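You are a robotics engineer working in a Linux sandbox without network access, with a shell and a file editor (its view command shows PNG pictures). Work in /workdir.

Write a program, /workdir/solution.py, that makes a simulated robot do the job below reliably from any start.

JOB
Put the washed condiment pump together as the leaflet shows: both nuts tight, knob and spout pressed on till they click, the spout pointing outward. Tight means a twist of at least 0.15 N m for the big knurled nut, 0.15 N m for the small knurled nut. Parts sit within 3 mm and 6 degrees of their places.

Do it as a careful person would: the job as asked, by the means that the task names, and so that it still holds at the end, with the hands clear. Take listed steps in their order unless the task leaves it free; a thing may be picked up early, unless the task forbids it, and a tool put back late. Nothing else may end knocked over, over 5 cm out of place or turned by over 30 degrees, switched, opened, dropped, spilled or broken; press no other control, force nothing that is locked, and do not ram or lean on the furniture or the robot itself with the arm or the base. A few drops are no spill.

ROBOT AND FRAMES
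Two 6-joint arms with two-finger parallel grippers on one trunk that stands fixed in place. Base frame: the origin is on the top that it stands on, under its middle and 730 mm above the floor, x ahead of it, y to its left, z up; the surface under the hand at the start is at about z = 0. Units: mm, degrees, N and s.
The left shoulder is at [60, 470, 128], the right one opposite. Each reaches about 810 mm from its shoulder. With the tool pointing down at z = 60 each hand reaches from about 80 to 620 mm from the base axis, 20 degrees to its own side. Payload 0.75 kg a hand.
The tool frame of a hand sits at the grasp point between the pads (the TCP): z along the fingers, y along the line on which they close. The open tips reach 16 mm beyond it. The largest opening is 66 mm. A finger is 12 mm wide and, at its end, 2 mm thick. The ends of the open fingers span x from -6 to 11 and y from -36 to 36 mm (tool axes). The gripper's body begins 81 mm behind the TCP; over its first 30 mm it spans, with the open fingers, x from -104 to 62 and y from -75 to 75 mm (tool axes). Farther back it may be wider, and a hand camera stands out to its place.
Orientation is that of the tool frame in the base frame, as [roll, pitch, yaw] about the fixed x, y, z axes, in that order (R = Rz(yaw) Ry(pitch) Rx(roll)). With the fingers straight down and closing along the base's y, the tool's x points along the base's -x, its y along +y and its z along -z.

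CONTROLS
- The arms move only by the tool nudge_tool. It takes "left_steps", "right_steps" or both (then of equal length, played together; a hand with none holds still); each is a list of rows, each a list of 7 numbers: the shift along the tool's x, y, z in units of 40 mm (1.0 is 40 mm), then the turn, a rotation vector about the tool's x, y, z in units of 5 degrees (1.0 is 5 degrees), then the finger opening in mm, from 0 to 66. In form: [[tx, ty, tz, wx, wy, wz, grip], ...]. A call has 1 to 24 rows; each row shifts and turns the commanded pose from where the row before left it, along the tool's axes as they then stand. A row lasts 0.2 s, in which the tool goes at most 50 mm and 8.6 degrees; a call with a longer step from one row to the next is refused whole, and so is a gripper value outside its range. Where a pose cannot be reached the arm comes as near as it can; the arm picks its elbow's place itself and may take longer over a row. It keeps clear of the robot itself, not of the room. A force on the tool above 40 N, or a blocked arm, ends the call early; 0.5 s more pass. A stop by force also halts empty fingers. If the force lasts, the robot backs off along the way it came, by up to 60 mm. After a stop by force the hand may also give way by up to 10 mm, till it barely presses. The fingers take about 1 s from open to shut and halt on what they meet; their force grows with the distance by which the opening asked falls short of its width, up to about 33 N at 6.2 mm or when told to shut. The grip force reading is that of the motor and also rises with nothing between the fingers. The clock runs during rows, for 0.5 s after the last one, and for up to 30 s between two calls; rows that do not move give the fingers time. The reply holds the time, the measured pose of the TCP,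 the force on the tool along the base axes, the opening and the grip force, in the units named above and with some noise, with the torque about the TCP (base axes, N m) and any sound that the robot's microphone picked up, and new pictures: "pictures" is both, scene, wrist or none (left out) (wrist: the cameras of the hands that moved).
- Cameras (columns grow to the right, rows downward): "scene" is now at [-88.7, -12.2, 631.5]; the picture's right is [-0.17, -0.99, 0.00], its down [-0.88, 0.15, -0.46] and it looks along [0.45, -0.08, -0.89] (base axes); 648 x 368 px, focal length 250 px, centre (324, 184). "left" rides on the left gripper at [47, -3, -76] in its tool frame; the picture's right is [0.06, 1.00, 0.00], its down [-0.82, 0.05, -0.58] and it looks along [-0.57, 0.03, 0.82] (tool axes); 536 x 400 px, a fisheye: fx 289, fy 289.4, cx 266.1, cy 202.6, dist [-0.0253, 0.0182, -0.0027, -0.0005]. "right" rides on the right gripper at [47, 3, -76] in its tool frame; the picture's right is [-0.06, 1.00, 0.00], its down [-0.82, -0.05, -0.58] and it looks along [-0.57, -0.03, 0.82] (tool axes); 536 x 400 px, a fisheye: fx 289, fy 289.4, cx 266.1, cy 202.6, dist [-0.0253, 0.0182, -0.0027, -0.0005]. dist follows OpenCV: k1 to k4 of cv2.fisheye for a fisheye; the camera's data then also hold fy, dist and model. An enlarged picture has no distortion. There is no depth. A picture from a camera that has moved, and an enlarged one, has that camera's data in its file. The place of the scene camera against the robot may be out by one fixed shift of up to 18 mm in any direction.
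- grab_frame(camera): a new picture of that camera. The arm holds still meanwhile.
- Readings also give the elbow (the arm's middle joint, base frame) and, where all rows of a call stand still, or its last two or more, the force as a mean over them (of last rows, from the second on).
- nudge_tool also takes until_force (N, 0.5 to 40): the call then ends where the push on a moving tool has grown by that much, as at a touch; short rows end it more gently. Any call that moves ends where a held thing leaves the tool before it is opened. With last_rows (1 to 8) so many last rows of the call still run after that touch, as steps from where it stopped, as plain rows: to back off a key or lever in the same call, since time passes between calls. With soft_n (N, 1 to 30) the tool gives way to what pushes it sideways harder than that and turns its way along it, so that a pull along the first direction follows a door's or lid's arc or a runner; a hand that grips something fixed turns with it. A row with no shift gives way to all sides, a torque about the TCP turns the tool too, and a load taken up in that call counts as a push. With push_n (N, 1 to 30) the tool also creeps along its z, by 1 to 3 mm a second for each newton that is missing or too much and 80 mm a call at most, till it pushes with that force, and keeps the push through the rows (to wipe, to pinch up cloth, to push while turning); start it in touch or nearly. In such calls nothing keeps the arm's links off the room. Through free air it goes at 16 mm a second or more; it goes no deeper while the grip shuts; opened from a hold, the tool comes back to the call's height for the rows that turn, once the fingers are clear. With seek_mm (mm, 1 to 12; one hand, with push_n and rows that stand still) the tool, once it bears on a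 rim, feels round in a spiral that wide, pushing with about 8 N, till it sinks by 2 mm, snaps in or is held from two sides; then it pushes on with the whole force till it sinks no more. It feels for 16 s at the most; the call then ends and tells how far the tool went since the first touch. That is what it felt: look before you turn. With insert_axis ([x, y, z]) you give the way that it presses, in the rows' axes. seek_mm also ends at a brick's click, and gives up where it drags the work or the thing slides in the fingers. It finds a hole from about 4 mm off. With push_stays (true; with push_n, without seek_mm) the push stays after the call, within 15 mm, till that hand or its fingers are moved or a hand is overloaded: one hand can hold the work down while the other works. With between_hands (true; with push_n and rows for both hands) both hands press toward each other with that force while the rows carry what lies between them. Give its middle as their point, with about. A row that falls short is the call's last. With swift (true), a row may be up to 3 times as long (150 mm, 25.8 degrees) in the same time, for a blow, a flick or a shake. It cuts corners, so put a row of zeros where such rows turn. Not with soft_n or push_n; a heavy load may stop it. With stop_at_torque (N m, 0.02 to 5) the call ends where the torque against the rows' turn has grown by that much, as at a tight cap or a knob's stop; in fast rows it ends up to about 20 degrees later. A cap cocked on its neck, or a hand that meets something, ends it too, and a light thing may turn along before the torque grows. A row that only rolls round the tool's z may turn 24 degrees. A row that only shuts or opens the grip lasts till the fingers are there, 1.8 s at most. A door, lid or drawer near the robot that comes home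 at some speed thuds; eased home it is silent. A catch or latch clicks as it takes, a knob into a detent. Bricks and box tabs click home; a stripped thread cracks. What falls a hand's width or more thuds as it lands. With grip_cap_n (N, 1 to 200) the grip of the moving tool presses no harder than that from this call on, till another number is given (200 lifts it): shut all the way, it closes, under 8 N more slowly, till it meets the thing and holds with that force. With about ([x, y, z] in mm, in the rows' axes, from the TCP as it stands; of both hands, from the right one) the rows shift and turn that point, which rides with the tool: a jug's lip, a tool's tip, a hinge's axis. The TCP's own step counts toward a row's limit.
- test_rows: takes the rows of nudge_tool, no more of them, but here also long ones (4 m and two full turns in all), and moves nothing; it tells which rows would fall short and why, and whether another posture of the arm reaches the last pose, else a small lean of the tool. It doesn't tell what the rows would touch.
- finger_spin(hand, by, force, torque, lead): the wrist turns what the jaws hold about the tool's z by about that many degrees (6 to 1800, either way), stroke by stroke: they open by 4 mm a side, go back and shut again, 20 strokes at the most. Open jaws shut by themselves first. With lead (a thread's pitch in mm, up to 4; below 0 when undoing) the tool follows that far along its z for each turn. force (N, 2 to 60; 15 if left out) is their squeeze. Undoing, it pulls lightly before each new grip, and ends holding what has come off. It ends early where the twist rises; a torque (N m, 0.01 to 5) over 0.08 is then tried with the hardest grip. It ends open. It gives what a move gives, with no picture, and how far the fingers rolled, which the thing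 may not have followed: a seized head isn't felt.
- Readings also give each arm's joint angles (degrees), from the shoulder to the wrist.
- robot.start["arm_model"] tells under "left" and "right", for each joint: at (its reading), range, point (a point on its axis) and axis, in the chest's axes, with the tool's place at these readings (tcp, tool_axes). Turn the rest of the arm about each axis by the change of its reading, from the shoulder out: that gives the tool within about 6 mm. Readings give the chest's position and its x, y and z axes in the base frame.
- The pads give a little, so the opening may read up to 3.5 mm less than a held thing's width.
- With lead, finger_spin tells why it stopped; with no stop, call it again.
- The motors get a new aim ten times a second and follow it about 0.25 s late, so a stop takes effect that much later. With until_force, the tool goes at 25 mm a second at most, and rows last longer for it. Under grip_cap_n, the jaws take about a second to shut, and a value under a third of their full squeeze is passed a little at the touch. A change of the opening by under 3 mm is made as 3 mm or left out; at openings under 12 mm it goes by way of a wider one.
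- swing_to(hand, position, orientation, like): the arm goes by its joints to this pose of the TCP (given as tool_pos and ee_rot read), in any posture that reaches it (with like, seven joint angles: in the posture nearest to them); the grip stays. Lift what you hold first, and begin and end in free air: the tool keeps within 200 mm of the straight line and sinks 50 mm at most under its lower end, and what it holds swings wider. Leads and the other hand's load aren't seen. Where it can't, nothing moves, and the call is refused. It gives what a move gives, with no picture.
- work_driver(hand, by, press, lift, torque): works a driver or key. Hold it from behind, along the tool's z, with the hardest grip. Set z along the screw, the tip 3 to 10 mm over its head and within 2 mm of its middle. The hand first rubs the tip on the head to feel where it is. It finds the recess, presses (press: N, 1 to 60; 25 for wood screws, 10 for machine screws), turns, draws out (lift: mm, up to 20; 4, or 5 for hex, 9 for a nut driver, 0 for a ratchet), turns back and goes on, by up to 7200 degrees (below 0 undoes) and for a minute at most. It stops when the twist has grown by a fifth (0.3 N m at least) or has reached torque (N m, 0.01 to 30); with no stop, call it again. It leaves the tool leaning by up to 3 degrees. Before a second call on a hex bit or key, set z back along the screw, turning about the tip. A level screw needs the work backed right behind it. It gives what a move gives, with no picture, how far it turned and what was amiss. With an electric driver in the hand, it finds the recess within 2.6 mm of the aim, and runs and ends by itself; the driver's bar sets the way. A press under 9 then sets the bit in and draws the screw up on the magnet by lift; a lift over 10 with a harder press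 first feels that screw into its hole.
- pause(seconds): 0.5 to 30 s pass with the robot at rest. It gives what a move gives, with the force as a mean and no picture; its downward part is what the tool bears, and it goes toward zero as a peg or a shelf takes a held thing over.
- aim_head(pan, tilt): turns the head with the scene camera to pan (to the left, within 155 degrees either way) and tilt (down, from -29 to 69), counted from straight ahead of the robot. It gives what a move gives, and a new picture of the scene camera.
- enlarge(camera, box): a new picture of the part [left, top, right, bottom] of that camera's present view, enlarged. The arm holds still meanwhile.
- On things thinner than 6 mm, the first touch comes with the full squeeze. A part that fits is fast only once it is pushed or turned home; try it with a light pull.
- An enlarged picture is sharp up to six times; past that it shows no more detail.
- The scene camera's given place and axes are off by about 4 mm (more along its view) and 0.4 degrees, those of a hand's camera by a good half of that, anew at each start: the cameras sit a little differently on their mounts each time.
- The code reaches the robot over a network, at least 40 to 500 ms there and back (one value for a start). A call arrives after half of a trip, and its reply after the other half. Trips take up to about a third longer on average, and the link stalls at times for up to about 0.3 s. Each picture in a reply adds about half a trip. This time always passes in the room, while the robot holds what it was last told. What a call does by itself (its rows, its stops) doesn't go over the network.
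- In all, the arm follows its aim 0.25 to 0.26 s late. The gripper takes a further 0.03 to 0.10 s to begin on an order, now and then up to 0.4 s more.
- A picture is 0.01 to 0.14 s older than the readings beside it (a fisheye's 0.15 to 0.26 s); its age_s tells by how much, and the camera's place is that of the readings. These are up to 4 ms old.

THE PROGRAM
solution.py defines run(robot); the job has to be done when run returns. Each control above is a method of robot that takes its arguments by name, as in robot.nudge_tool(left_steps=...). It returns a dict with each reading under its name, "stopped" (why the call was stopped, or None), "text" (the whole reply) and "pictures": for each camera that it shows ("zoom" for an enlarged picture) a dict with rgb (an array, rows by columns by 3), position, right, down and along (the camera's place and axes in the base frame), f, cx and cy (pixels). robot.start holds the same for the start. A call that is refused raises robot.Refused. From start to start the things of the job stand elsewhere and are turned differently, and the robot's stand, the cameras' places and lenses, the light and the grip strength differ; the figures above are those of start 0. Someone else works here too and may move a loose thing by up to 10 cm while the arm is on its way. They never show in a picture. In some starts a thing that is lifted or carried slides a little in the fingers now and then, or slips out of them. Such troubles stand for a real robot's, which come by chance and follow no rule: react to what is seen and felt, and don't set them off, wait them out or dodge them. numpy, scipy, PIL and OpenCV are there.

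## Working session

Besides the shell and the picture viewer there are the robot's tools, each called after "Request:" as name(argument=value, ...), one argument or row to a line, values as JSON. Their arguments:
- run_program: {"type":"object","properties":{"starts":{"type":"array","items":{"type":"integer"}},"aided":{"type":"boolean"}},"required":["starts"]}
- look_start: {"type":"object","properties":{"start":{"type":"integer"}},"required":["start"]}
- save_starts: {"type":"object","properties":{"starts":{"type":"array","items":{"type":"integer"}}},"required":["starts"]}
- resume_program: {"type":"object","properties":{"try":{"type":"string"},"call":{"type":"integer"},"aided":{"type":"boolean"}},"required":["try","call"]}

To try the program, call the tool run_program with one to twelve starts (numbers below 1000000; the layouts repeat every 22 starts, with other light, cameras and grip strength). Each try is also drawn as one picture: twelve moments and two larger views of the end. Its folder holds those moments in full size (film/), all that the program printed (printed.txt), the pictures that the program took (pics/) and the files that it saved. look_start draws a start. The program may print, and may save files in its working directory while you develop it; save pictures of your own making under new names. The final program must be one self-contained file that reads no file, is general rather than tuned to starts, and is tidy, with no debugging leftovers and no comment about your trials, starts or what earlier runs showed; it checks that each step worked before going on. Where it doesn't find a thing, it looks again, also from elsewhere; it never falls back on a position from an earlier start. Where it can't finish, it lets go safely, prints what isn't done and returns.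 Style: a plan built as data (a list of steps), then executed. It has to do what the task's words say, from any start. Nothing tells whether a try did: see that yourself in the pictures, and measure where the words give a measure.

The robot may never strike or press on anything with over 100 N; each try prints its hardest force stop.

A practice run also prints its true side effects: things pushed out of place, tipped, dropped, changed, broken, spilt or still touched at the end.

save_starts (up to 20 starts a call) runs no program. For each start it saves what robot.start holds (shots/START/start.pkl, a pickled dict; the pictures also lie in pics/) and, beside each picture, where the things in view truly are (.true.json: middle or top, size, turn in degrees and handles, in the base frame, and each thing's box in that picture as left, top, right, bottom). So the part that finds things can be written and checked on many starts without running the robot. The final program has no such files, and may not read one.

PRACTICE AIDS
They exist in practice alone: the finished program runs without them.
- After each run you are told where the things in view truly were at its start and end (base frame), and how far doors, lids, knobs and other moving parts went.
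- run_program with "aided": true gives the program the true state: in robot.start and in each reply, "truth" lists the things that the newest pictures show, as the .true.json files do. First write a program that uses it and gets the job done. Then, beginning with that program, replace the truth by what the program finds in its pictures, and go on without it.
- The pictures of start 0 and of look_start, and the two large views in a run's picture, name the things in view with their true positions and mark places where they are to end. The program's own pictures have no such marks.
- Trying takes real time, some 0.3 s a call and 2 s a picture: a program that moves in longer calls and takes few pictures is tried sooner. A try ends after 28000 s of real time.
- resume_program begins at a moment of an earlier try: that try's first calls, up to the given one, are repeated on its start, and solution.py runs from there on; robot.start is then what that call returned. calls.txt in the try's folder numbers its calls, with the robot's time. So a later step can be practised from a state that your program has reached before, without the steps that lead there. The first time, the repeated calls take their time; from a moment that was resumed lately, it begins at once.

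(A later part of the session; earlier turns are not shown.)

```bash
cd /workdir; ls; wc -l src/*; cat src/90_job.py
```

```text
dev
pics
runs
shots
solution.py
src
start0
   120 src/10_geom.py
   296 src/20_shapes.py
   222 src/30_vision.py
    71 src/40_chain.py
    91 src/45_parts.py
   299 src/50_arm.py
   112 src/60_bench.py
   310 src/65_grasps.py
   253 src/70_search.py
   210 src/75_eyes.py
   252 src/80_hands.py
   345 src/90_job.py
  2581 total


# ---------------------------------------------------------------------------
# The steps of the job.
# ---------------------------------------------------------------------------

Fitting = namedtuple("Fitting", "post release rest home entries yaws", defaults=[(0,)])
Fitting.__doc__ = """How a part goes in: on which post; at what heights of its foot it is let go, comes
to rest, and is home; past which narrow places; and how it may be turned then, the best way first."""
INTO_BARREL = Entry("body", BARREL + 107 * Z, 0 * Z, -1, (0, 0, 5))
OVER_RISER = Entry("body", RISER + 128 * Z, 0 * Z, 1, (8,))
OVER_ROD = Entry("plunger", 97.5 * Z, 0 * Z, 1, (0, 0, 8))
OVER_BARREL = INTO_BARREL._replace(side=1, tilts=(0, 5))
FITTINGS = {
    "inlet ball": Fitting(BARREL, 106, 18, 18, [INTO_BARREL._replace(tilts=())]),
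    "spring": Fitting(BARREL, 68, 18, 18, [INTO_BARREL]),
    "plunger": Fitting(BARREL, 79, 76.2, 76.2, [INTO_BARREL]),
    "cover plate": Fitting(0 * Z, 87, 85, 85, [OVER_ROD._replace(lead=BARREL, tilts=()),
                                               OVER_RISER._replace(lead=RISER, tilts=(0, 0, 4)),
                                               OVER_BARREL._replace(lead=BARREL, tilts=(0, 0, 4))]),
    "small nut": Fitting(RISER, 101, 99, 93, [OVER_RISER]),
    "big nut": Fitting(BARREL, 100, 99, 93, [OVER_ROD._replace(lead=17 * Z), OVER_BARREL]),
    "outlet ball": Fitting(RISER, 128.5, 117, 117, [OVER_RISER._replace(tilts=())]),
    "spout": Fitting(RISER, 118, 116, 114.5, [OVER_RISER], (0, 40, -40, 80, -80, 120, -120)),
    "first collar": Fitting(BARREL, 116, 114, 114, [OVER_ROD]),
    "second collar": Fitting(BARREL, 131, 129, 129, [OVER_ROD]),
    "knob": Fitting(BARREL, 165, 164.5, 163.5, [OVER_ROD]),
}
SUNKEN = ("inlet ball", "spring", "outlet ball")
PITCH = 2.0
STROKE_START, STROKE = -150, 280  # of the wrist roll
TIGHT = 0.36  # N m as read, which includes the wrist's friction


def stance(yaw, tilt=0.0, point=0 * Z):
    """The pose of a tool that has a point between its finger tips at the origin."""
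    return frame(R=pointing(yaw, tilt)) @ frame(-point - TIP * Z)


def tips_height(name):
    """How high on a nut the finger tips stay when they work it on its post."""
    return GRIPS[name].heights[0] - BITE + 1


class Job:
    """The actions that the plan is made of. Each raises a Setback unless it sees that it has worked."""

    def __init__(self, robot):
        self.link, self.bench = Link(robot), Bench()
        self.hands = Hands(self.link, self.bench)
        self.arm, self.eyes, self.planner = self.hands.main, self.hands.eyes, self.hands.planner
        self.snaps_before = 0

    def place(self, name, height, yaw=0.0):
        return self.bench.in_pump(FITTINGS[name].post + height * Z) @ frame(R=turn(Z * yaw))

    def seats(self, name):
        """The poses in which a part may be let go."""
        return [self.place(name, FITTINGS[name].release, yaw) for yaw in FITTINGS[name].yaws]

    def yaw_of(self, name, T):
        """Which of the ways that a part may be turned comes nearest to a pose."""
        yaw = bearing(T[:3, 0]) - bearing(self.bench.things["body"].T[:3, 0])
        return min(FITTINGS[name].yaws, key=lambda allowed: abs(wrap(allowed - yaw)))

    def assume(self, name, height, yaw=0.0):
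        self.bench.put(KINDS[name].thing.at(self.place(name, height, yaw)))

    def misfit(self, name, height):
        """How far a part lies from its place at this height: a shift and a turn, in the body's axes."""
        thing, place = self.bench.things[name], self.place(name, height)
        return difference(inverse(place) @ carried(thing.at(place), thing) @ place, np.eye(4))

    def find(self, _):
        """Finds the pump's parts, and all that stands near them."""
        for arm in self.hands.arms:
            self.hands.wake(arm)
        self.eyes.survey()
        self.hands.hunt(PARTS)

    def fetch(self, name, rise):
        """Gets a part into the main hand, if need be by way of the table or the other hand."""
        hands = self.hands
        for _ in range(8):
            hands.hunt(["body", name])
            choice, direct = self.planner.plan(name, self.seats(name), rise)
            if choice is NO_CHOICE:
                self.planner.lenience = min(self.planner.lenience + 1, 4)
                hands.inspect(name)
                raise Setback(f"there is little room to take hold of the {name}")
            T = hands.approach(choice)
            if T is not None:
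                hands.pick(choice, T)
                if direct:
                    return
                hands.put_down(choice)
        raise Setback(f"the {name} cannot be got hold of")

    def put_in(self, name):
        """Brings a part to its post, lets it go there, and sees that it has come to rest."""
        hands, arm, fitting = self.hands, self.arm, FITTINGS[name]
        if name not in self.bench.fitted:
            self.snaps_before = self.link.snaps
            first = fitting.entries[0]
            rise = hands.mouth(first)[2, 3] + 20 - fitting.release
            if arm.held is None:
                self.fetch(name, rise)
            hands.hunt(["body"])
            choice = self.planner.carry(arm, self.seats(name), 4, rise, SEAT_FEE)
            if choice is NO_CHOICE:
                raise Setback(f"the {name} cannot be put in as it is held")
            beyond = -unit((choice.goal @ choice.grasp)[:3, 0] * (1, 1, 0)) * (GRIPS[name].width / 2 + 5)
            hands.bring(choice, rise * Z + beyond * (name != "cover plate"))
            self.eyes.take_bearings(arm)
            hands.look_in(arm, first, 1.5)
            if first.lead[2] or not first.tilts:
                arm.glide(hands.over(arm, first, first.lead[2] + 10))
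            yaw = self.yaw_of(name, choice.goal)
            for entry in fitting.entries:
                hands.enter(arm, entry._replace(yaw=yaw))
            arm.glide(hands.tool_for(arm, self.place(name, fitting.release, yaw)), 5, learn=0)
            self.bench.fitted.append(name)
            hands.let_go(arm, choice.opening)
        if self.is_in(name, fitting.rest):
            return
        if name == "small nut" and norm(self.misfit(name, fitting.home)[:3]) < 3:
            self.take_off(name)
            raise Setback(f"the {name} has sunk past the thread, so it is upside down")
        self.bench.fitted.remove(name)
        self.bench.doubted.add(name)
        raise Setback(f"the {name} has not come to rest in its place")

    def take_off(self, name):
        """Lifts an upside-down nut off its post and lays it aside."""
        arm = self.arm
        self.come_down(name, tips_height(name), jaw_opening(GRIPS[name].width, 5), [stance(yaw) for yaw in every(30)])
        arm.set_grip(0)
        self.bench.fitted.remove(name)
        arm.held = turned_over(self.bench.things.pop(name)).moved(inverse(arm.tool))
        arm.glide(shifted(arm.tool, BACK_OFF * Z), 6, learn=0)
        self.eyes.see_load(arm, fresh=True)
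        self.hands.set_aside(arm)

    def is_in(self, name, height):
        """Looks, from up to three sides, whether a part stands in the pump at this height."""
        if name in SUNKEN:
            return self.is_down_the_bore(name, height)
        front, yaw = bearing(-self.arm.tool[:3, 0]), self.yaw_of(name, self.bench.things[name].T)
        doubt = spread(0.3, 0.3, 2, 0.7, 0.7, 2 * (name in UNSYMMETRIC) + 0.01)
        for side in (0, 120, 240):
            self.assume(name, height, yaw)
            if side:
                self.hands.look_at(self.arm, self.bench.things[name].middle, 165, (35,), front + side + vec(0, -30, 30))
            view = self.eyes.see_pump(self.arm, 1.5)
            shows = self.eyes.see_fitted(self.arm, view, name, doubt)
            misfit = self.misfit(name, height)
            if shows and norm(misfit[:3]) < 3 and norm(misfit[3:5]) < 5:
                self.assume(name, height, misfit[5])
                return True
        return False

    def is_down_the_bore(self, name, height):
        """The same for a part that shows from above alone. The spring is too dark there: it must have
        sunk out of sight, and the plunger's height then tells that it is underneath."""
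        self.assume(name, height)
        if name == "spring":
            view = self.eyes.see_pump(self.arm, 1.5)
            stuck = self.bench.things[name].at(self.place(name, FITTINGS[name].release))
            return self.eyes.shows_in_barrel(view, stuck, 0.7) < PLAIN
        for yaws in (every(30), every(30, 180), range(180, 360, 30)):
            self.hands.look_at(self.arm, self.place(name, 128)[:3, 3], 125, yaws=yaws)
            view, ball = self.eyes.see_pump(self.arm, 1.5), self.bench.things[name]
            if is_red(view, ball) if KINDS[name].tone == "red" else self.eyes.shows_in_barrel(view, ball, 2.5) > SURE:
                return True
        return False

    def on(self, name, height, T):
        """A stance of the tool, taken on a fitted part's axis at a height."""
        return shifted(T, apply(self.bench.things[name].T, height * Z))

    def come_down(self, name, height, opening, stances):
        """Takes the tool down to a fitted part in the easiest of some stances, and returns that."""
        arm, rise = self.arm, KINDS[name].thing.cloud[:, 2].max() + 15 - height
        arm.grip = opening
        fees = [angle_between(T[:3, 2], -Z) / 4 for T in stances]
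        T = stances[self.planner.easiest(arm, [self.on(name, height, T) for T in stances], -6, max(rise, 35), fees)]
        self.hands.go(arm, self.on(name, height + rise, T))
        self.eyes.take_bearings(arm)
        self.eyes.see_pump(arm)
        arm.glide(self.on(name, height + 3, T))
        arm.settle(self.on(name, height, T), inverse(T)[:3, 3], 1.0, tries=3)
        return T

    def screw(self, name):
        """Turns a nut down, stroke by stroke, till it is tight. A push keeps the pump from turning along."""
        arm, fitting, opening = self.arm, FITTINGS[name], jaw_opening(GRIPS[name].width, 5)
        tips = tips_height(name)
        self.come_down(name, tips, opening, [stance(yaw) for yaw in every(30)])
        for _ in range(9):
            arm.roll(STROKE_START - arm.q[5])
            self.eyes.see_pump(arm, 1.5)
            arm.settle(self.on(name, tips, stance(bearing(-arm.tool[:3, 0]))), 0 * Z, 0.8, tries=3)
            arm.set_grip(0)
            if abs(arm.width - GRIPS[name].width) > 4:
                raise Setback(f"the fingers did not close on the {name}")
            left = self.misfit(name, fitting.home)[2]
            arm.bear_down(arm.q, 8)
            stopped = arm.roll(STROKE, 23 if left > PITCH else 6, stop_at_torque=0.12)
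            tight = stopped and self.tighten(name)
            self.assume(name, fitting.home + max(left - PITCH * (arm.q[5] - STROKE_START) / 360, 0))
            arm.rest()
            arm.set_grip(opening)
            if tight:
                arm.glide(shifted(arm.tool, 30 * Z))
                if not self.is_in(name, fitting.home):
                    raise Setback(f"the {name} is stuck above its seat")
                return
        raise Setback(f"the {name} does not get tight")

    def tighten(self, name):
        """Twists the gripped nut a little further, and tells whether it resists. The finger tips must
        not have slid down onto the cover plate, whose friction would feel the same."""
        arm, high_readings = self.arm, 0
        plate = self.place(name, FITTINGS[name].home)[2, 3]
        arm.bear_down(arm.q, 10)
        for _ in range(14):
            arm.roll(2)
            if apply(arm.tool, TIP * Z)[2] < plate + 1.5:
                break
            twist = arm.reading("moment")[2]
            high_readings += twist > TIGHT
            if high_readings == 2 or twist > TIGHT + 0.12:
                return True
        return False

    def point_outward(self, name):
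        """Turns the spout till it points away from the barrel."""
        arm, rest, opening = self.arm, FITTINGS[name].rest, jaw_opening(GRIPS[name].width, 6)
        for near_enough in (1.5, 1.5, 1.5, 2, 2.5, 3):
            T = self.bench.things[name].T
            yaws = bearing(T[:3, 0]) + vec(0, 180)
            self.hands.look_at(arm, apply(T, (20, 0, 30)), 150, (10,), np.add.outer(yaws, (0, -20, 20)).ravel())
            if not self.eyes.see_fitted(arm, self.eyes.see_pump(arm), name, spread(0.2, 0.2, 0.5, 0.3, 0.3, 2)):
                raise Setback(f"the {name} does not show")
            astray = self.misfit(name, rest)[5]
            self.assume(name, rest, astray)
            if abs(astray) < near_enough:
                return
            stances = [stance(bearing(self.bench.things[name].T[:3, 0]) + yaw) for yaw in (0, 180)]
            rolls = arm.postures(np.array([self.on(name, 18, T) for T in stances]))[:, 5] + astray
            self.come_down(name, 18, opening, [T for T, roll in zip(stances, rolls) if not abs(roll) > 160])
            arm.set_grip(0)
            arm.roll(astray, max(1.5, abs(astray) / 20))
            arm.set_grip(opening)
            self.assume(name, rest)
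            arm.glide(shifted(arm.tool, 35 * Z))
        raise Setback(f"the {name} does not stay pointing outward")

    def press(self, name):
        """Presses on a part with the shut fingers, harder and harder, till it clicks."""
        arm, fitting = self.arm, FITTINGS[name]
        top = apply(KINDS[name].thing.T, KINDS[name].thing.shapes[0].high * Z)[2]
        if self.link.snaps == self.snaps_before:
            stances = [stance(yaw, tilt, EDGE if tilt else PAD) for yaw in every(30) for tilt in (0, 15, 30)]
            q = arm.postures(self.on(name, top, self.come_down(name, top + 3, 0, stances)))
            for newtons in range(6, 37, 3):
                arm.bear_down(q, newtons)
                if self.link.snaps > self.snaps_before or arm.reading("ft_force")[2] > 33:
                    break
            arm.bear_down(q, 3)
            arm.glide(shifted(arm.tool, 35 * Z), learn=0)
            arm.set_grip(WIDEST)
        if self.link.snaps == self.snaps_before:
            raise Setback(f"the {name} has not clicked")
        if not self.is_in(name, fitting.home) or abs(self.misfit(name, fitting.home)[5]) > 6:
            raise Setback(f"the {name} does not sit as it should")

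    def stand_clear(self, _):
        for arm in self.hands.arms:
            self.hands.park(arm)

    def recover(self, keep):
        """Gets the hands clear after a setback. The main hand may keep its load for another try."""
        for arm in self.hands.calibrated:
            self.hands.withdraw(arm)
            if arm.held is not None and not (keep and arm is self.arm):
                self.hands.hunt(["body"])
                self.hands.set_aside(arm)

    def carry_out(self, step):
        self.planner.start_afresh()
        for attempt in range(TRIES):
            try:
                if attempt:
                    self.recover(keep=attempt % 2)
                return step.action(self, step.part)
            except MISHAPS as mishap:
                print(f"{step.words}: {mishap}")
        raise Impasse(f"{TRIES} tries have failed")

    def give_up(self):
        """Lets go of everything as safely as can be, and takes the hands away."""
        for ending in (lambda: self.recover(keep=False),) * 2 + (lambda: self.stand_clear(None),):
            with contextlib.suppress(Impasse, *MISHAPS):
                ending()


# ---------------------------------------------------------------------------
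# The plan, in the leaflet's order.
# ---------------------------------------------------------------------------

TRIES = 10
Step = namedtuple("Step", "words action part")
PLAN = [
    Step("find the parts", Job.find, None),
    Step("put the inlet ball into the barrel", Job.put_in, "inlet ball"),
    Step("put the spring into the barrel", Job.put_in, "spring"),
    Step("put the plunger into the barrel", Job.put_in, "plunger"),
    Step("lay the cover plate on", Job.put_in, "cover plate"),
    Step("put the small nut on the riser", Job.put_in, "small nut"),
    Step("tighten the small nut", Job.screw, "small nut"),
    Step("put the big nut on the barrel", Job.put_in, "big nut"),
    Step("tighten the big nut", Job.screw, "big nut"),
    Step("put the outlet ball into the riser", Job.put_in, "outlet ball"),
    Step("put the spout on the riser", Job.put_in, "spout"),
    Step("point the spout outward", Job.point_outward, "spout"),
    Step("press the spout on", Job.press, "spout"),
    Step("put the first collar on the rod", Job.put_in, "first collar"),
    Step("put the second collar on the rod", Job.put_in, "second collar"),
    Step("put the knob on the rod", Job.put_in, "knob"),
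    Step("press the knob on", Job.press, "knob"),
    Step("take the hands away", Job.stand_clear, None),
]


def run(robot):
    job = Job(robot)
    for number, step in enumerate(PLAN):
        try:
            job.carry_out(step)
        except Impasse as impasse:
            job.give_up()
            print(f"Gave up: {impasse}. Not done:", "; ".join(step.words for step in PLAN[number:]))
            return
    print("The pump is put together.")
```

```bash
cd /workdir; cat src/80_hands.py
```

```text
# ---------------------------------------------------------------------------
# Handling parts.
# ---------------------------------------------------------------------------

Entry = namedtuple("Entry", "on mouth lead side tilts yaw", defaults=[0])
Entry.__doc__ = """A narrow place on a part's way in: its point lead has to meet the point mouth of
another part, and go over it (side 1) or into it (-1). The tilts are tried in turn; with none, the
place is wide enough to go straight through. The part is turned by yaw against the body."""
PARKING = vec(330, 480, 290)
LOOKOUTS = [vec(x, y, 0) for y in (-220, -10, -420, 170) for x in (420, 220)]
TOUR = [((300, 190, 290), 0, 0), ((330, 130, 250), 80, 0), ((300, 40, 230), 150, 15), ((270, 250, 230), -60, 20)]


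class Hands:
    """Moves the two arms about the bench, and takes up, sets down and inserts parts."""

    def __init__(self, link, bench):
        self.link, self.bench = link, bench
        self.arms = [Arm(link, "right"), Arm(link, "left")]
        self.main = self.arms[0]
        self.eyes = Eyes(link, bench)
        self.planner = Planner(self.arms, bench)
        self.calibrated = []

    @staticmethod
    def parking(arm):
        return frame(PARKING * (1, np.sign(arm.chain.shoulder[1]), 1), DOWN)

    def wake(self, arm):
        """Raises an arm from wherever it starts and swings it aside."""
        arm.grip = WIDEST
        arm.play([shifted(arm.aim, max(0, PARKING[2] - arm.aim[2, 3]) * Z)])
        arm.swing(self.parking(arm))

    def park(self, arm):
        if norm(difference(arm.tool, self.parking(arm))[:3]) > 60:
            self.move(arm, self.parking(arm))

    def move(self, arm, T):
        goal = arm.postures(T)
        if np.isnan(goal).any():
            raise Setback("the arm does not reach there")
        arm.anchor()
        arm.follow(self.planner.route(arm, goal))
        arm.anchor()

    def go(self, arm, T):
        """Takes an arm to a pose, with the other one out of its way."""
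        self.park(self.arms[arm is self.main])
        if arm not in self.calibrated:
            self.calibrate(arm)
        self.move(arm, T)

    def calibrate(self, arm):
        """Shows the bench to an arm's camera from several sides."""
        side, sure = np.sign(arm.chain.shoulder[1]), False
        for spot, yaw, tilt in TOUR:
            self.move(arm, frame(vec(*spot) * (1, side, 1), pointing(yaw * -side, -tilt)))
            sure |= arm.calibrate(arm.view(), self.bench.others(), [arm.fingers], (0,) if sure else range(-6, 7, 3))
        if not sure:
            raise Setback(f"the {arm.side} hand's camera does not make out the bench")
        self.calibrated.append(arm)

    def look_at(self, arm, point, mm, slants=(0,), yaws=every(30)):
        """Takes a hand's camera to so far from a point, at one of these slants from the vertical."""
        if arm.held is None:
            arm.grip = WIDEST
        poses = []
        for yaw, slant, extra in itertools.product(yaws, slants, (0, -12)):
            eye = point + mm * turn(Z * yaw) @ turn(Y * -slant) @ Z
            T = frame(R=pointing(yaw, slant - extra - 20))
            poses.append(shifted(T, eye - apply(T @ arm.mount, 0 * Z)))
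        self.go(arm, poses[self.planner.easiest(arm, poses, 8)])

    def hunt(self, names):
        """Looks for lost things: where they last were, from the head, and all over the bench."""
        bench = self.bench
        last = [bench.things[name].middle * (1, 1, 0) for name in bench.lost(names) if name in bench.things]
        for sure, spot in itertools.product((0.5, 0.35), last + [None] + LOOKOUTS):
            if not bench.lost(names):
                return
            if spot is None:
                for arm in self.arms:
                    self.park(arm)
                self.eyes.review(self.eyes.overview()[1], [], bench.lost(names), sure)
                continue
            try:
                self.look_at(self.main, spot, 290, (10, 25, 40))
            except Setback:
                continue
            self.eyes.review(self.eyes.take_bearings(self.main), self.eyes.hiders(self.main), bench.lost(names), sure)
        if bench.lost(names):
            raise Impasse(f"the {bench.lost(names)[0]} is nowhere to be seen")

    def inspect(self, name):
        """Has the nearer hand take a close look at a loose part."""
        middle = self.bench.things[name].middle
        arm = min(self.arms, key=lambda arm: norm(arm.chain.shoulder - middle))
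        self.look_at(arm, middle, 180, (0, 15, 30))
        self.eyes.see(arm, name, 3.0, self.eyes.take_bearings(arm))

    def approach(self, choice):
        """Brings the hand before a part and looks for it there. Returns the pose in which to grasp
        it, or None if it does not lie as was thought."""
        arm, thing = choice.arm, choice.thing
        arm.grip = choice.opening
        self.planner.spent.append(thing.T @ choice.grasp)
        poses = [backed(thing.T @ choice.grasp, mm) for mm in (BACK_OFF, 40, 30)]
        self.go(arm, next((T for T in poses if np.isfinite(arm.postures(T)).all() and arm.own_room(T) > 0), poses[-1]))
        view = self.eyes.take_bearings(arm)
        self.eyes.review(view, [arm.fingers])
        found = self.eyes.see(arm, thing.name, 2.0, view)
        if thing.name in TWO_FACED and found.axis @ thing.axis < 0:
            found = turned_over(found)
            self.bench.put(found)
        T = carried(thing, found) @ thing.T @ choice.grasp
        change = difference(T, thing.T @ choice.grasp)
        if norm(change[:3]) < 7 and norm(change[3:]) < 8:
            return T
        self.planner.spent.pop()
        return None

    def pick(self, choice, T):
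        """Takes a part up, with the tool in this pose."""
        arm, name = choice.arm, choice.thing.name
        arm.glide(backed(T, 14))
        self.eyes.take_bearings(arm)
        T = carried(self.bench.things[name], self.eyes.see(arm, name, 1.0)) @ T
        arm.glide(backed(T, 3), 5)
        arm.settle(T, mm=0.8, tries=3)
        arm.set_grip(0)
        if not -4 < arm.width - choice.width < 3:
            arm.set_grip(choice.opening)
            self.bench.doubted.add(name)
            raise Setback(f"the fingers did not close on the {name}")
        centring = frame(-Y * apply(inverse(arm.tool) @ T, PINCH)[1])
        arm.held = self.bench.things.pop(name).moved(centring @ inverse(arm.tool))
        arm.glide(shifted(arm.tool, 25 * Z))
        self.eyes.see_load(arm, fresh=True)

    @staticmethod
    def tool_for(arm, goal, lead=0 * Z, tool=None):
        """The tool's pose that brings the held part's point lead to a pose."""
        tool = arm.tool if tool is None else tool
        load = arm.held.moved(tool)
        R = goal[:3, :3] @ load.T[:3, :3].T if load.name in UNSYMMETRIC else turn_onto(load.axis, goal[:3, 2])
        return frame(goal[:3, 3] + R @ (tool[:3, 3] - apply(load.T, lead)), R @ tool[:3, :3])

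    def let_go(self, arm, opening):
        load, arm.held = arm.load, None
        self.bench.put(load)
        arm.set_grip(opening)
        arm.back_off(BACK_OFF)

    def bring(self, choice, shift):
        """Carries the held part to its goal, but for a shift."""
        T = choice.goal @ choice.grasp
        self.planner.spent.append(T)
        self.go(choice.arm, shifted(self.tool_for(choice.arm, choice.goal, tool=T), shift))

    def put_down(self, choice, look=True):
        arm = choice.arm
        self.bring(choice, 25 * Z)
        self.eyes.take_bearings(arm)
        if look:
            self.eyes.see_load(arm)
        T = self.tool_for(arm, choice.goal)
        arm.glide(shifted(T, 4 * Z))
        arm.glide(shifted(T, -1 * Z), 2.5, learn=0)
        self.let_go(arm, choice.opening)

    def set_aside(self, arm):
        """Lays what an arm holds on a free spot of the table."""
        kind = KINDS[arm.held.name]
        for rotations, gap in ((kind.steady, 6), (kind.rests, 3)):
            goals = [shifted(rest.T, 3 * Z) for rest in self.planner.rests(arm.held, rotations)]
            choice = self.planner.carry(arm, goals, gap)
            if choice is not NO_CHOICE:
                return self.put_down(choice, look=False)
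        raise Setback(f"there is no room to set the {arm.held.name} down")

    def withdraw(self, arm):
        """Lifts a hand clear of what it was at, and finds out whether it has lost its load."""
        if arm.held is None and arm.width > 5:
            arm.set_grip(max(arm.grip, arm.width + 10 * (arm.grip == 0)))
        else:
            arm.rest()
        if arm.held is not None and arm.width < 5:
            load, arm.held = arm.load, None
            self.bench.put(resting(load, KINDS[load.name].steady[0], load.middle * (1, 1, 0)))
            self.bench.doubted.add(load.name)
        own = np.concatenate([thing.beads() for thing in self.eyes.hiders(arm)])
        beads = self.bench.beads()
        near = beads[cKDTree(own[:, :2]).query(beads[:, :2])[0] < 20]
        rise = near[:, 2].max(initial=BOARD_TOP) + 15 - own[:, 2].min()
        if rise > 0 and arm.held is None:
            arm.back_off(min(rise, BACK_OFF))
        elif rise > 0:
            arm.glide(shifted(arm.tool, rise * Z), learn=0)

    def mouth(self, entry):
        """Where and how turned a part has to enter."""
        body = self.bench.things["body"].T
        return frame(apply(self.bench.things[entry.on].T, entry.mouth), body[:3, :3] @ turn(Z * entry.yaw))

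    def offset(self, arm, entry):
        return apply(arm.load.T, entry.lead) - self.mouth(entry)[:3, 3]

    def look_in(self, arm, entry, lean=0.3):
        """Finds the pump and the held part in one picture."""
        view = self.eyes.see_pump(arm)
        if entry.on != "body":
            self.eyes.see_fitted(arm, view, entry.on, spread(0.1, 0.1, 0.1, lean, lean, 0.01))
        self.eyes.see_load(arm, view)
        return view

    def over(self, arm, entry, height, aside=0.0, tilt=0.0):
        """The tool's pose with the held part over a mouth, and set off and dipped toward the camera."""
        mouth, near = self.mouth(entry), unit(arm.tool[:3, 0] * (1, 1, 0))
        goal = frame(mouth[:3, 3] + height * Z + aside * near, turn(np.cross(Z, near) * tilt) @ mouth[:3, :3])
        return self.tool_for(arm, goal, entry.lead)

    def enter(self, arm, entry):
        """Gets the held part past a narrow place. Tilted, its low edge passes the rim first, is drawn
        against it, and so leads the rest in. Each attempt allows for how the last ones have missed."""
        swivel, allowance = 0.6 if arm.held.name == "cover plate" else 0.1, 0 * Z
        if not entry.tilts:
            self.look_in(arm, entry)
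            arm.glide(self.over(arm, entry, 3), 5)
            arm.settle(self.over(arm, entry, 0), apply(arm.held.T, entry.lead), 1.2, swivel)
            return
        side_on = unit(arm.camera_at(arm.q)[:3, 3] - apply(arm.load.T, entry.lead))[2] < SIDE_ON
        for attempt, tilt in zip(range(9), itertools.cycle(entry.tilts)):
            while tilt and np.isnan(arm.postures(self.over(arm, entry, 9, 0, tilt + 2))).any():
                tilt -= 1
            aside = min(1.3 + side_on + 0.3 * attempt, 3) * entry.side * bool(tilt)
            arm.glide(self.over(arm, entry, 9, aside, tilt), 6)
            self.look_in(arm, entry)
            hover = self.over(arm, entry, 4, aside, tilt)
            arm.glide(hover, 2)
            arm.settle(hover, apply(arm.held.T, entry.lead), 0.7, swivel, 2)
            way = ((-1.5, aside, tilt), (-2.5, -0.8 * aside, tilt), (-4, -0.3 * aside, 0), (-5.5, 0, 0))
            arm.trace([shifted(self.over(arm, entry, *stage), allowance) for stage in way], 4 if tilt else 2)
            view = self.look_in(arm, entry)
            offset = self.offset(arm, entry)
            if offset[2] < -2.2 and norm(offset[:2]) < 2.5:
                return
            allowance = 0.5 * allowance - 0.6 * np.clip(offset, -2, 2) * (1, 1, 0)
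            self.eyes.see_touching(arm, view, entry.lead, self.mouth(entry)[2, 3])
        raise Setback(f"the {arm.held.name} does not go in")
```

```bash
cd /workdir; cat src/75_eyes.py; cat src/45_parts.py
```

```text
# ---------------------------------------------------------------------------
# Keeping the bench up to date by what the cameras show.
# ---------------------------------------------------------------------------

FAINT, SURE, PLAIN = 0.3, 0.5, 0.7
SIDE_ON = 0.45


def level(T):
    """The pose stood upright on the table."""
    return frame(T[:3, 3] * (1, 1, 0), turn(Z * bearing(T[:3, 0])))


def carried(old, new):
    """The motion from one pose of a part to another, less the spin where that is of no account."""
    if old.name in UNSYMMETRIC:
        return new.T @ inverse(old.T)
    return shifted(about(old.middle, turn_onto(old.axis, new.axis)), new.middle - old.middle)


def along_axes(R, shifts, turns):
    """A doubt with these scatters along and round the axes of R."""
    both = block_diag(R, R)
    return both @ spread(*shifts, *turns) @ both.T


def refit(thing, view, pivot, doubt, hiders, anew=False):
    """The thing where the view shows it, and how well it shows. Where it shows poorly, the doubt is
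    widened. A spring has to be tried in several spins."""
    spring, trials = thing.name == "spring", []
    loose = np.r_[0 * Z, thing.axis] * (10 if spring else 0)
    for factor, handicap in ((1, 0), (9, 0.08)):
        for spin in range(0, 360, 40) if spring and (anew or handicap) else (0,):
            spun = thing.moved(about(thing.middle, turn(thing.axis * spin)))
            found = sight([spun], view, pivot, factor * doubt + thing.doubt + np.outer(loose, loose), hiders)
            seen = spun.moved(found.move)
            trials.append((seen, view.agreement([seen], hiders), handicap))
        seen, score, _ = max(trials, key=lambda trial: trial[1] - trial[2])
        if score > SURE + 0.1:
            break
    seen.doubt = thing.doubt / 3
    return seen, score


def is_red(view, ball):
    red, green, _ = view.sample(view.project(ball.middle + circle(4, 2)[0] * 4)).mean(0)
    return red > 1.7 * green


class Eyes:
    """Takes the pictures and notes on the bench what they show. head is the scene camera's true pose."""

    def __init__(self, link, bench):
        self.link, self.bench, self.head = link, bench, None

    @staticmethod
    def hiders(arm):
        return [arm.fingers] + ([] if arm.held is None else [arm.load])

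    def overview(self):
        """The scene camera's picture of the bench: whole, and enlarged."""
        picture = self.link("aim_head", pan=-8, tilt=62)["pictures"]["scene"]
        view = View(picture, self.head)
        if self.head is None:
            locate_camera(view)
            self.head = view.T
        return view, View(mosaic(self.link, picture), self.head)

    def survey(self):
        """Finds all that the scene camera shows, the large and plain things first."""
        whole, enlarged = self.overview()
        search = Search(whole, self.bench, UPRIGHTS + STAND)
        search.heed_table()
        search.find([KINDS[name] for name in LEAFLETS], 0.22)
        search = Search(enlarged, self.bench, UPRIGHTS + STAND)
        for names, sure in ((BOARDS, 0.35), (PARTS[:1], 0.35), (PARTS[1:9], 0.6), (PARTS[1:], 0.35)):
            search.find([KINDS[name] for name in self.bench.lost(names)], sure)
        self.bench.clutter = search.clutter()

    def search(self, view, hiders, names, sure):
        """Those of the named things that a view shows, wherever they were thought to be."""
        search = Search(view, self.bench.without(names), hiders + UPRIGHTS + STAND)
        return search.find([self.bench.kind(name) for name in names], sure)

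    def review(self, view, hiders, wanted=(), sure=0.5):
        """Looks for the wanted things, and for any loose part that does not show where it should."""
        bench, names = self.bench, list(wanted)
        for thing in bench.others(*wanted, *bench.fitted, *BOARDS, *LEAFLETS):
            before = hiders + UPRIGHTS + bench.others(thing.name, *BOARDS)
            in_sight = len(view.outline([thing], before)[0]) / view.scale(thing.middle) > thing.radius
            if thing.name in bench.doubted or (in_sight and view.best_shift([thing], 5, before)[1] < FAINT):
                names.append(thing.name)
        for thing in self.search(view, hiders, names, sure) if names else ():
            bench.put(thing)

    def take_bearings(self, arm):
        """Sets the arm's idea of its pose right by all that is known on the bench. Returns the picture."""
        view = arm.view()
        arm.calibrate(view, self.bench.others("spring", *self.bench.doubted), self.hiders(arm))
        return view

    def close_look(self, arm, thing, mm):
        """A loose part as it shows within a few times mm of where it is put, and how well."""
        tilt = 0.3 if abs(thing.axis[2]) > 0.9995 else 2 * mm
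        doubt = spread(mm, mm, 0.6 + 0.1 * tilt, tilt, tilt, 1.5 * mm)
        hiders = [arm.fingers] + self.bench.others(thing.name)
        return refit(thing, arm.view(thing.beads()), thing.middle, doubt, hiders, mm > 1)

    def see(self, arm, name, mm, whole=None):
        """Finds a loose part again. If it shows poorly or lies oddly, the whole picture is searched
        for a better match."""
        trials = [self.close_look(arm, self.bench.things[name], mm)]
        if whole and (trials[0][1] < PLAIN or oddity(trials[0][0]) > 0.02):
            trials += [self.close_look(arm, rival, mm) for rival in self.search(whole, [arm.fingers], [name], 0.3)]
        seen, score = max(trials, key=lambda trial: trial[1] - oddity(trial[0]) / 3)
        if score < FAINT + 0.08:
            self.bench.doubted.add(name)
            raise Setback(f"the {name} is not where it was")
        self.bench.put(seen)
        return seen

    def see_load(self, arm, view=None, fresh=False):
        """Finds how a part sits in the fingers: it may have slid up or down, or swung round the pads."""
        load, tool = arm.load, arm.tool
        doubt = along_axes(tool[:3, :3], (0.3, 1 if fresh else 0.3, 0.3), (1, 2, 1)) + spread(0, 0, 1.5, 0, 0, 0)
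        pivot, view = apply(tool, PINCH), view or arm.view(load.beads())

        def moved(slide, swing):
            thing = load.moved(shifted(about(pivot, turn(tool[:3, 1] * swing)), -slide * Z))
            handicap = 0.06 * bool(slide or swing) + 0.007 * (slide + abs(swing))
            return *refit(thing, view, pivot, doubt, [arm.fingers] + self.bench.pump), handicap

        trials = [moved(0, 0)]
        sure, plain = (SURE - 0.08, SURE) if load.name == "spring" else (SURE, PLAIN)
        if trials[0][1] < plain:
            trials += [moved(*way) for way in itertools.product((0, 3.5, 7), (0, -9, 9, -20, 20)) if any(way)]
        seen, score, _ = max(trials, key=lambda trial: trial[1] - trial[2])
        if score >= sure:
            arm.held = seen.moved(inverse(tool))
        elif fresh or trials[0][1] < FAINT:
            raise Setback(f"the {load.name} has shifted in the fingers")

    def see_touching(self, arm, view, lead, height):
        """The same for a part whose point lead is known to bear on a rim at this height. That tells
        how far off it is, unless it is seen from the side."""
        load = arm.load
        point = apply(load.T, lead)
        ray = unit(point - view.eye)
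        if ray[2] > -SIDE_ON or abs(height - point[2]) > 2.5:
            return
        load = load.at(shifted(load.T, ray * (height - point[2]) / ray[2]))
        doubt = spread(1, 1, 0.1, 0, 0, 0) + along_axes(arm.tool[:3, :3], 0 * Z, (0.3, 0.5, 0.3))
        seen, score = refit(load, view, apply(load.T, lead), doubt, [arm.fingers] + self.bench.pump)
        if score >= SURE:
            arm.held = seen.moved(inverse(arm.tool))

    def see_pump(self, arm, mm=1.0):
        """Finds the pump again, by all in it but the plunger, which may lean. Returns the picture,
        which also shows the arm's load."""
        bench, hiders = self.bench, self.hiders(arm)
        body = bench.things["body"]
        view = arm.view(np.concatenate([thing.beads() for thing in bench.pump + hiders[1:]]))
        back = level(body.T) @ inverse(body.T)
        things = [thing.moved(back) for thing in bench.pump if thing.name != "plunger"]
        hiders += [thing for thing in bench.pump if thing.name == "plunger"]
        posts = apply(level(body.T), [BARREL + 100 * Z, RISER + 100 * Z])
        pivot = min(posts, key=lambda post: norm(post - arm.tool[:3, 3]))

        def within(mm, yaw):
            spun, doubt = about(pivot, turn(Z * yaw)), spread(mm, mm, 0.5, 0.2, 0.2, 0.7 * mm)
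            found = sight([thing.moved(spun) for thing in things], view, pivot, doubt, hiders)
            return found._replace(move=found.move @ spun)

        found = within(mm, 0)
        if found.share < 0.58:
            wider = max((within(3 * mm, yaw) for yaw in range(-9, 10, 3)), key=lambda other: other.share)
            found = wider if wider.share > found.share + 0.08 else found
        if found.share >= 0.35:
            bench.move_pump(found.move @ back)
        elif found.count > 100:
            bench.doubted.add("body")
            raise Setback("the pump is not where it was")
        if found.share >= 0.5 and "cover plate" in bench.fitted:
            self.see_plate(arm, view)
        return view

    def see_plate(self, arm, view):
        """Finds where the cover plate lies, within the play of its holes."""
        self.see_fitted(arm, view, "cover plate", spread(0.2, 0.2, 0.01, 0.01, 0.01, 0.4))
        plate, middle = self.bench.things["cover plate"], self.bench.in_pump(85 * Z)
        play = norm(apply(plate.T, [BARREL, RISER]) - apply(middle, [BARREL, RISER]), axis=1).max()
        self.bench.put(plate.at(between(middle, plate.T, 1 / max(play, 1))))

    def shows_in_barrel(self, view, thing, mm):
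        """How well a part shows in the barrel or through its mouth."""
        lid = Thing("lid", [Slab(oblong(200, 200), 106, 107, holes=[(0, 0, 15.3)])], self.bench.in_pump(BARREL))
        return refit(thing, view, thing.middle, spread(mm, mm, mm, 0.1, 0.1, 0.1), [lid], True)[1]

    def see_fitted(self, arm, view, name, doubt):
        """Finds how a part stands in the pump. Tells whether it shows."""
        thing, hiders = self.bench.things[name], self.hiders(arm) + self.bench.others(name)
        spins = [thing.at(thing.T @ frame(R=turn(Z * yaw))) for yaw in (range(-60, 61, 2) if name == "spout" else (0,))]
        spins.sort(key=lambda spun: -view.agreement([spun], hiders, 3))
        trials = (refit(spun, view, spun.T[:3, 3], doubt, hiders) for spun in spins[:5])
        seen, score = max(trials, key=lambda trial: trial[1])
        if score >= SURE:
            self.bench.things[name] = seen
        return score >= SURE
# ---------------------------------------------------------------------------
# The pump's parts and what stands round them. A part's origin is the middle of
# its foot as it sits in the pump; the spout and the riser point along x.
# ---------------------------------------------------------------------------

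BARREL, RISER = vec(-33, 0, 0), vec(37, 0, 0)


def fillet(radius, height, size, top):
    """The profile of a rounded rim."""
    angles = np.radians((90, 60, 30, 0) if top else (0, 30, 60, 90))
    return [(radius - size + size * np.sin(a), height + (-size if top else size) * (1 - np.cos(a))) for a in angles]


def spout_shapes():
    path = [(13.5, 0, 28.3), (47, 0, 32.6), (52, 0, 30), (63.6, 0, 15.2)]
    cap = Lathe([(14.5, 0), *fillet(14.5, 36, 2.5, True)], rings=[(11.3, 0, -1)])
    return [cap] + [pipe(a, b, 5.4, rims=(False, b is path[-1])) for a, b in zip(path, path[1:])]


def rests(*ways):
    """Rotations in which a thing may lie: each way is (spin, pitch, yaws)."""
    return [turn(Z * yaw) @ turn(Y * pitch) @ turn(Z * spin) for spin, pitch, yaws in ways for yaw in yaws]


def every(degrees, span=360):
    return range(0, span, degrees)


STANDING, INVERTED = (0, 0, [0]), (0, 180, [0])
Kind = namedtuple("Kind", "thing tone rests leaning steady")


def kind(name, shapes, tone, ways, leaning=(), steady=(STANDING,)):
    """ways: how the thing may lie on the flat; leaning: how on a board's edge; steady: how it may be set down."""
    return name, Kind(Thing(name, shapes), tone, rests(*ways), rests(*leaning), rests(*steady))


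COLLAR = [drum(12, 0, 15, rings=[(6.3, 15, 1), (6.3, 0, -1)])], "yellow", [STANDING, (0, 90, every(30, 180))], \
    [(0, 26, every(45))], [STANDING, (0, 90, every(45, 180))]
LEAFLET = [Slab(np.array(oblong(300, 420)) - (150, 0), -3, 0)], "white", [(0, 119.5, range(-42, 43, 3))]
KINDS = dict([
    kind("body", [Slab(oblong(134.4, 74.5, 18), 0, 17.8),
                  drum(20.9, 17.8, 85, place=frame(BARREL)),
                  drum(18, 85, 107, rings=[(15.3, 107, 1)], place=frame(BARREL)),
                  drum(13.9, 17.8, 85, place=frame(RISER)),
                  drum(11, 85, 128, rings=[(7.6, 128, 1)], place=frame(RISER))], None, [(0, 0, every(10))]),
    kind("cover plate", [Slab(oblong(148, 58), 0, 8, holes=[(BARREL[0], 0, 18.9), (RISER[0], 0, 11.8)])],
         "black", [(0, 0, every(6))], steady=[(0, 0, every(45))]),
    kind("inlet ball", [Ball(9.5)], "white", [STANDING]),
    kind("outlet ball", [Ball(7)], "red", [STANDING]),
    kind("first collar", *COLLAR),
    kind("second collar", *COLLAR),
    kind("knob", [Lathe(fillet(18.8, 12.2, 2.7, False) + fillet(18.8, 26, 2.7, True)),
                  drum(10.8, 0, 12.2, rings=[(6.1, 0, -1)], rims=(True, False))], "black",
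         [STANDING, INVERTED, (0, 90, every(20)), (0, 100, every(20)), (0, 58, every(30))], [(0, 22, every(60))],
         [STANDING, INVERTED, (0, 90, every(45))]),
    kind("big nut", [drum(23.5, 0, 21, rings=[(6.3, 21, 1), (18.4, 0, -1)])], None,
         [STANDING, INVERTED, (0, 90, every(30))], [(0, 13, every(60))], [STANDING, INVERTED, (0, 90, every(45))]),
    kind("small nut", [drum(16.5, 0, 14, rings=[(11.4, 14, 1), (11.4, 0, -1)])], None,
         [STANDING, (0, 90, every(30, 180))], [(0, 18, every(60))], [STANDING, INVERTED, (0, 90, every(45))]),
    kind("plunger", [Lathe([(14, 0), (14.9, 1), (14.9, 16.3)], rings=[(14.9, 6, 0), (14.9, 9.6, 0)]),
                     Lathe([(5.9, 16.3), (5.9, 96.5), (4.9, 97.5)])], "white",
         [STANDING, (0, 96.3, every(10))], steady=[STANDING, (0, 96.3, every(45))]),
    kind("spout", spout_shapes(), None,
         [(0, 0, every(20)), (0, 178, every(12)), (82, 90, every(12)), (-82, 90, every(12))],
         [(side * spin, pitch, every(12)) for side in (1, -1) for spin, pitch in ((86, 76), (86, 108), (97, 90))],
         [(82, 90, every(45)), (-82, 90, every(45)), (0, 178, every(45))]),
    kind("spring", [Coil(12.85, 1.1, np.interp(np.arange(199) / 22, (0.75, 8.25), (1.15, 56.85)), 22)], None,
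         [(0, 0, every(45)), (0, 90, every(12)), (180, 90, every(12, 180))], steady=[STANDING, (0, 90, every(45))]),
    kind("peg board", [Slab(oblong(169, 219), 0, 8),
                       drum(10.3, 8, 32.5, place=frame((-40, 75.3, 0))),
                       drum(9.3, 8, 25, place=frame((-45, 0.3, 0))),
                       drum(20.1, 8, 19.7, rings=[(15.9, 19.7, 1)], place=frame((40, 5.4, 0))),
                       drum(11, 8, 10.5, rings=[(7, 10.5, 1)], place=frame((-45, -70, 0))),
                       drum(8.8, 8, 10, rings=[(5, 10, 1)], place=frame((40, -70, 0)))], "blue", [(0, 0, every(3))]),
    kind("drying board", [Slab(oblong(189, 229), 0, 8)]
         + [Slab(np.array(oblong(8, 68)) + (x, 74), 8, 20) for x in (-60, 60)], "blue", [(0, 0, every(3))]),
    kind("first leaflet", *LEAFLET),
    kind("second leaflet", *LEAFLET),
])
BOARDS, LEAFLETS = ("peg board", "drying board"), ("first leaflet", "second leaflet")
PARTS = [name for name in KINDS if name not in BOARDS + LEAFLETS]

POLE = Thing("trunk", [pipe((0, 0, 30), (-150, 0, 560), 30)])
FOOT = Thing("trunk foot", [drum(50.3, 0, 32.6, rims=(False, True))], frame((1.8, 0.3, 0)))
ARM_PLATE = Thing("arm plate", [Slab([111.3 * heading(22.5 + 45 * k)[:2] for k in range(8)], 0, 6)])
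ARM_TURRET = Thing("arm turret", [drum(72, 6, 80), block((-300, -85), (-70, 70), (0, 60))])
STAND = [FOOT] + [ARM_PLATE.at(frame((60, y, 0))) for y in (470, -470)]
ARM_BASE = Thing("arm base", [drum(105, 0, 6), drum(72, 6, 80)], STAND[2].T)
UPRIGHTS = [POLE] + [ARM_TURRET.at(plate.T) for plate in STAND[1:]]
```

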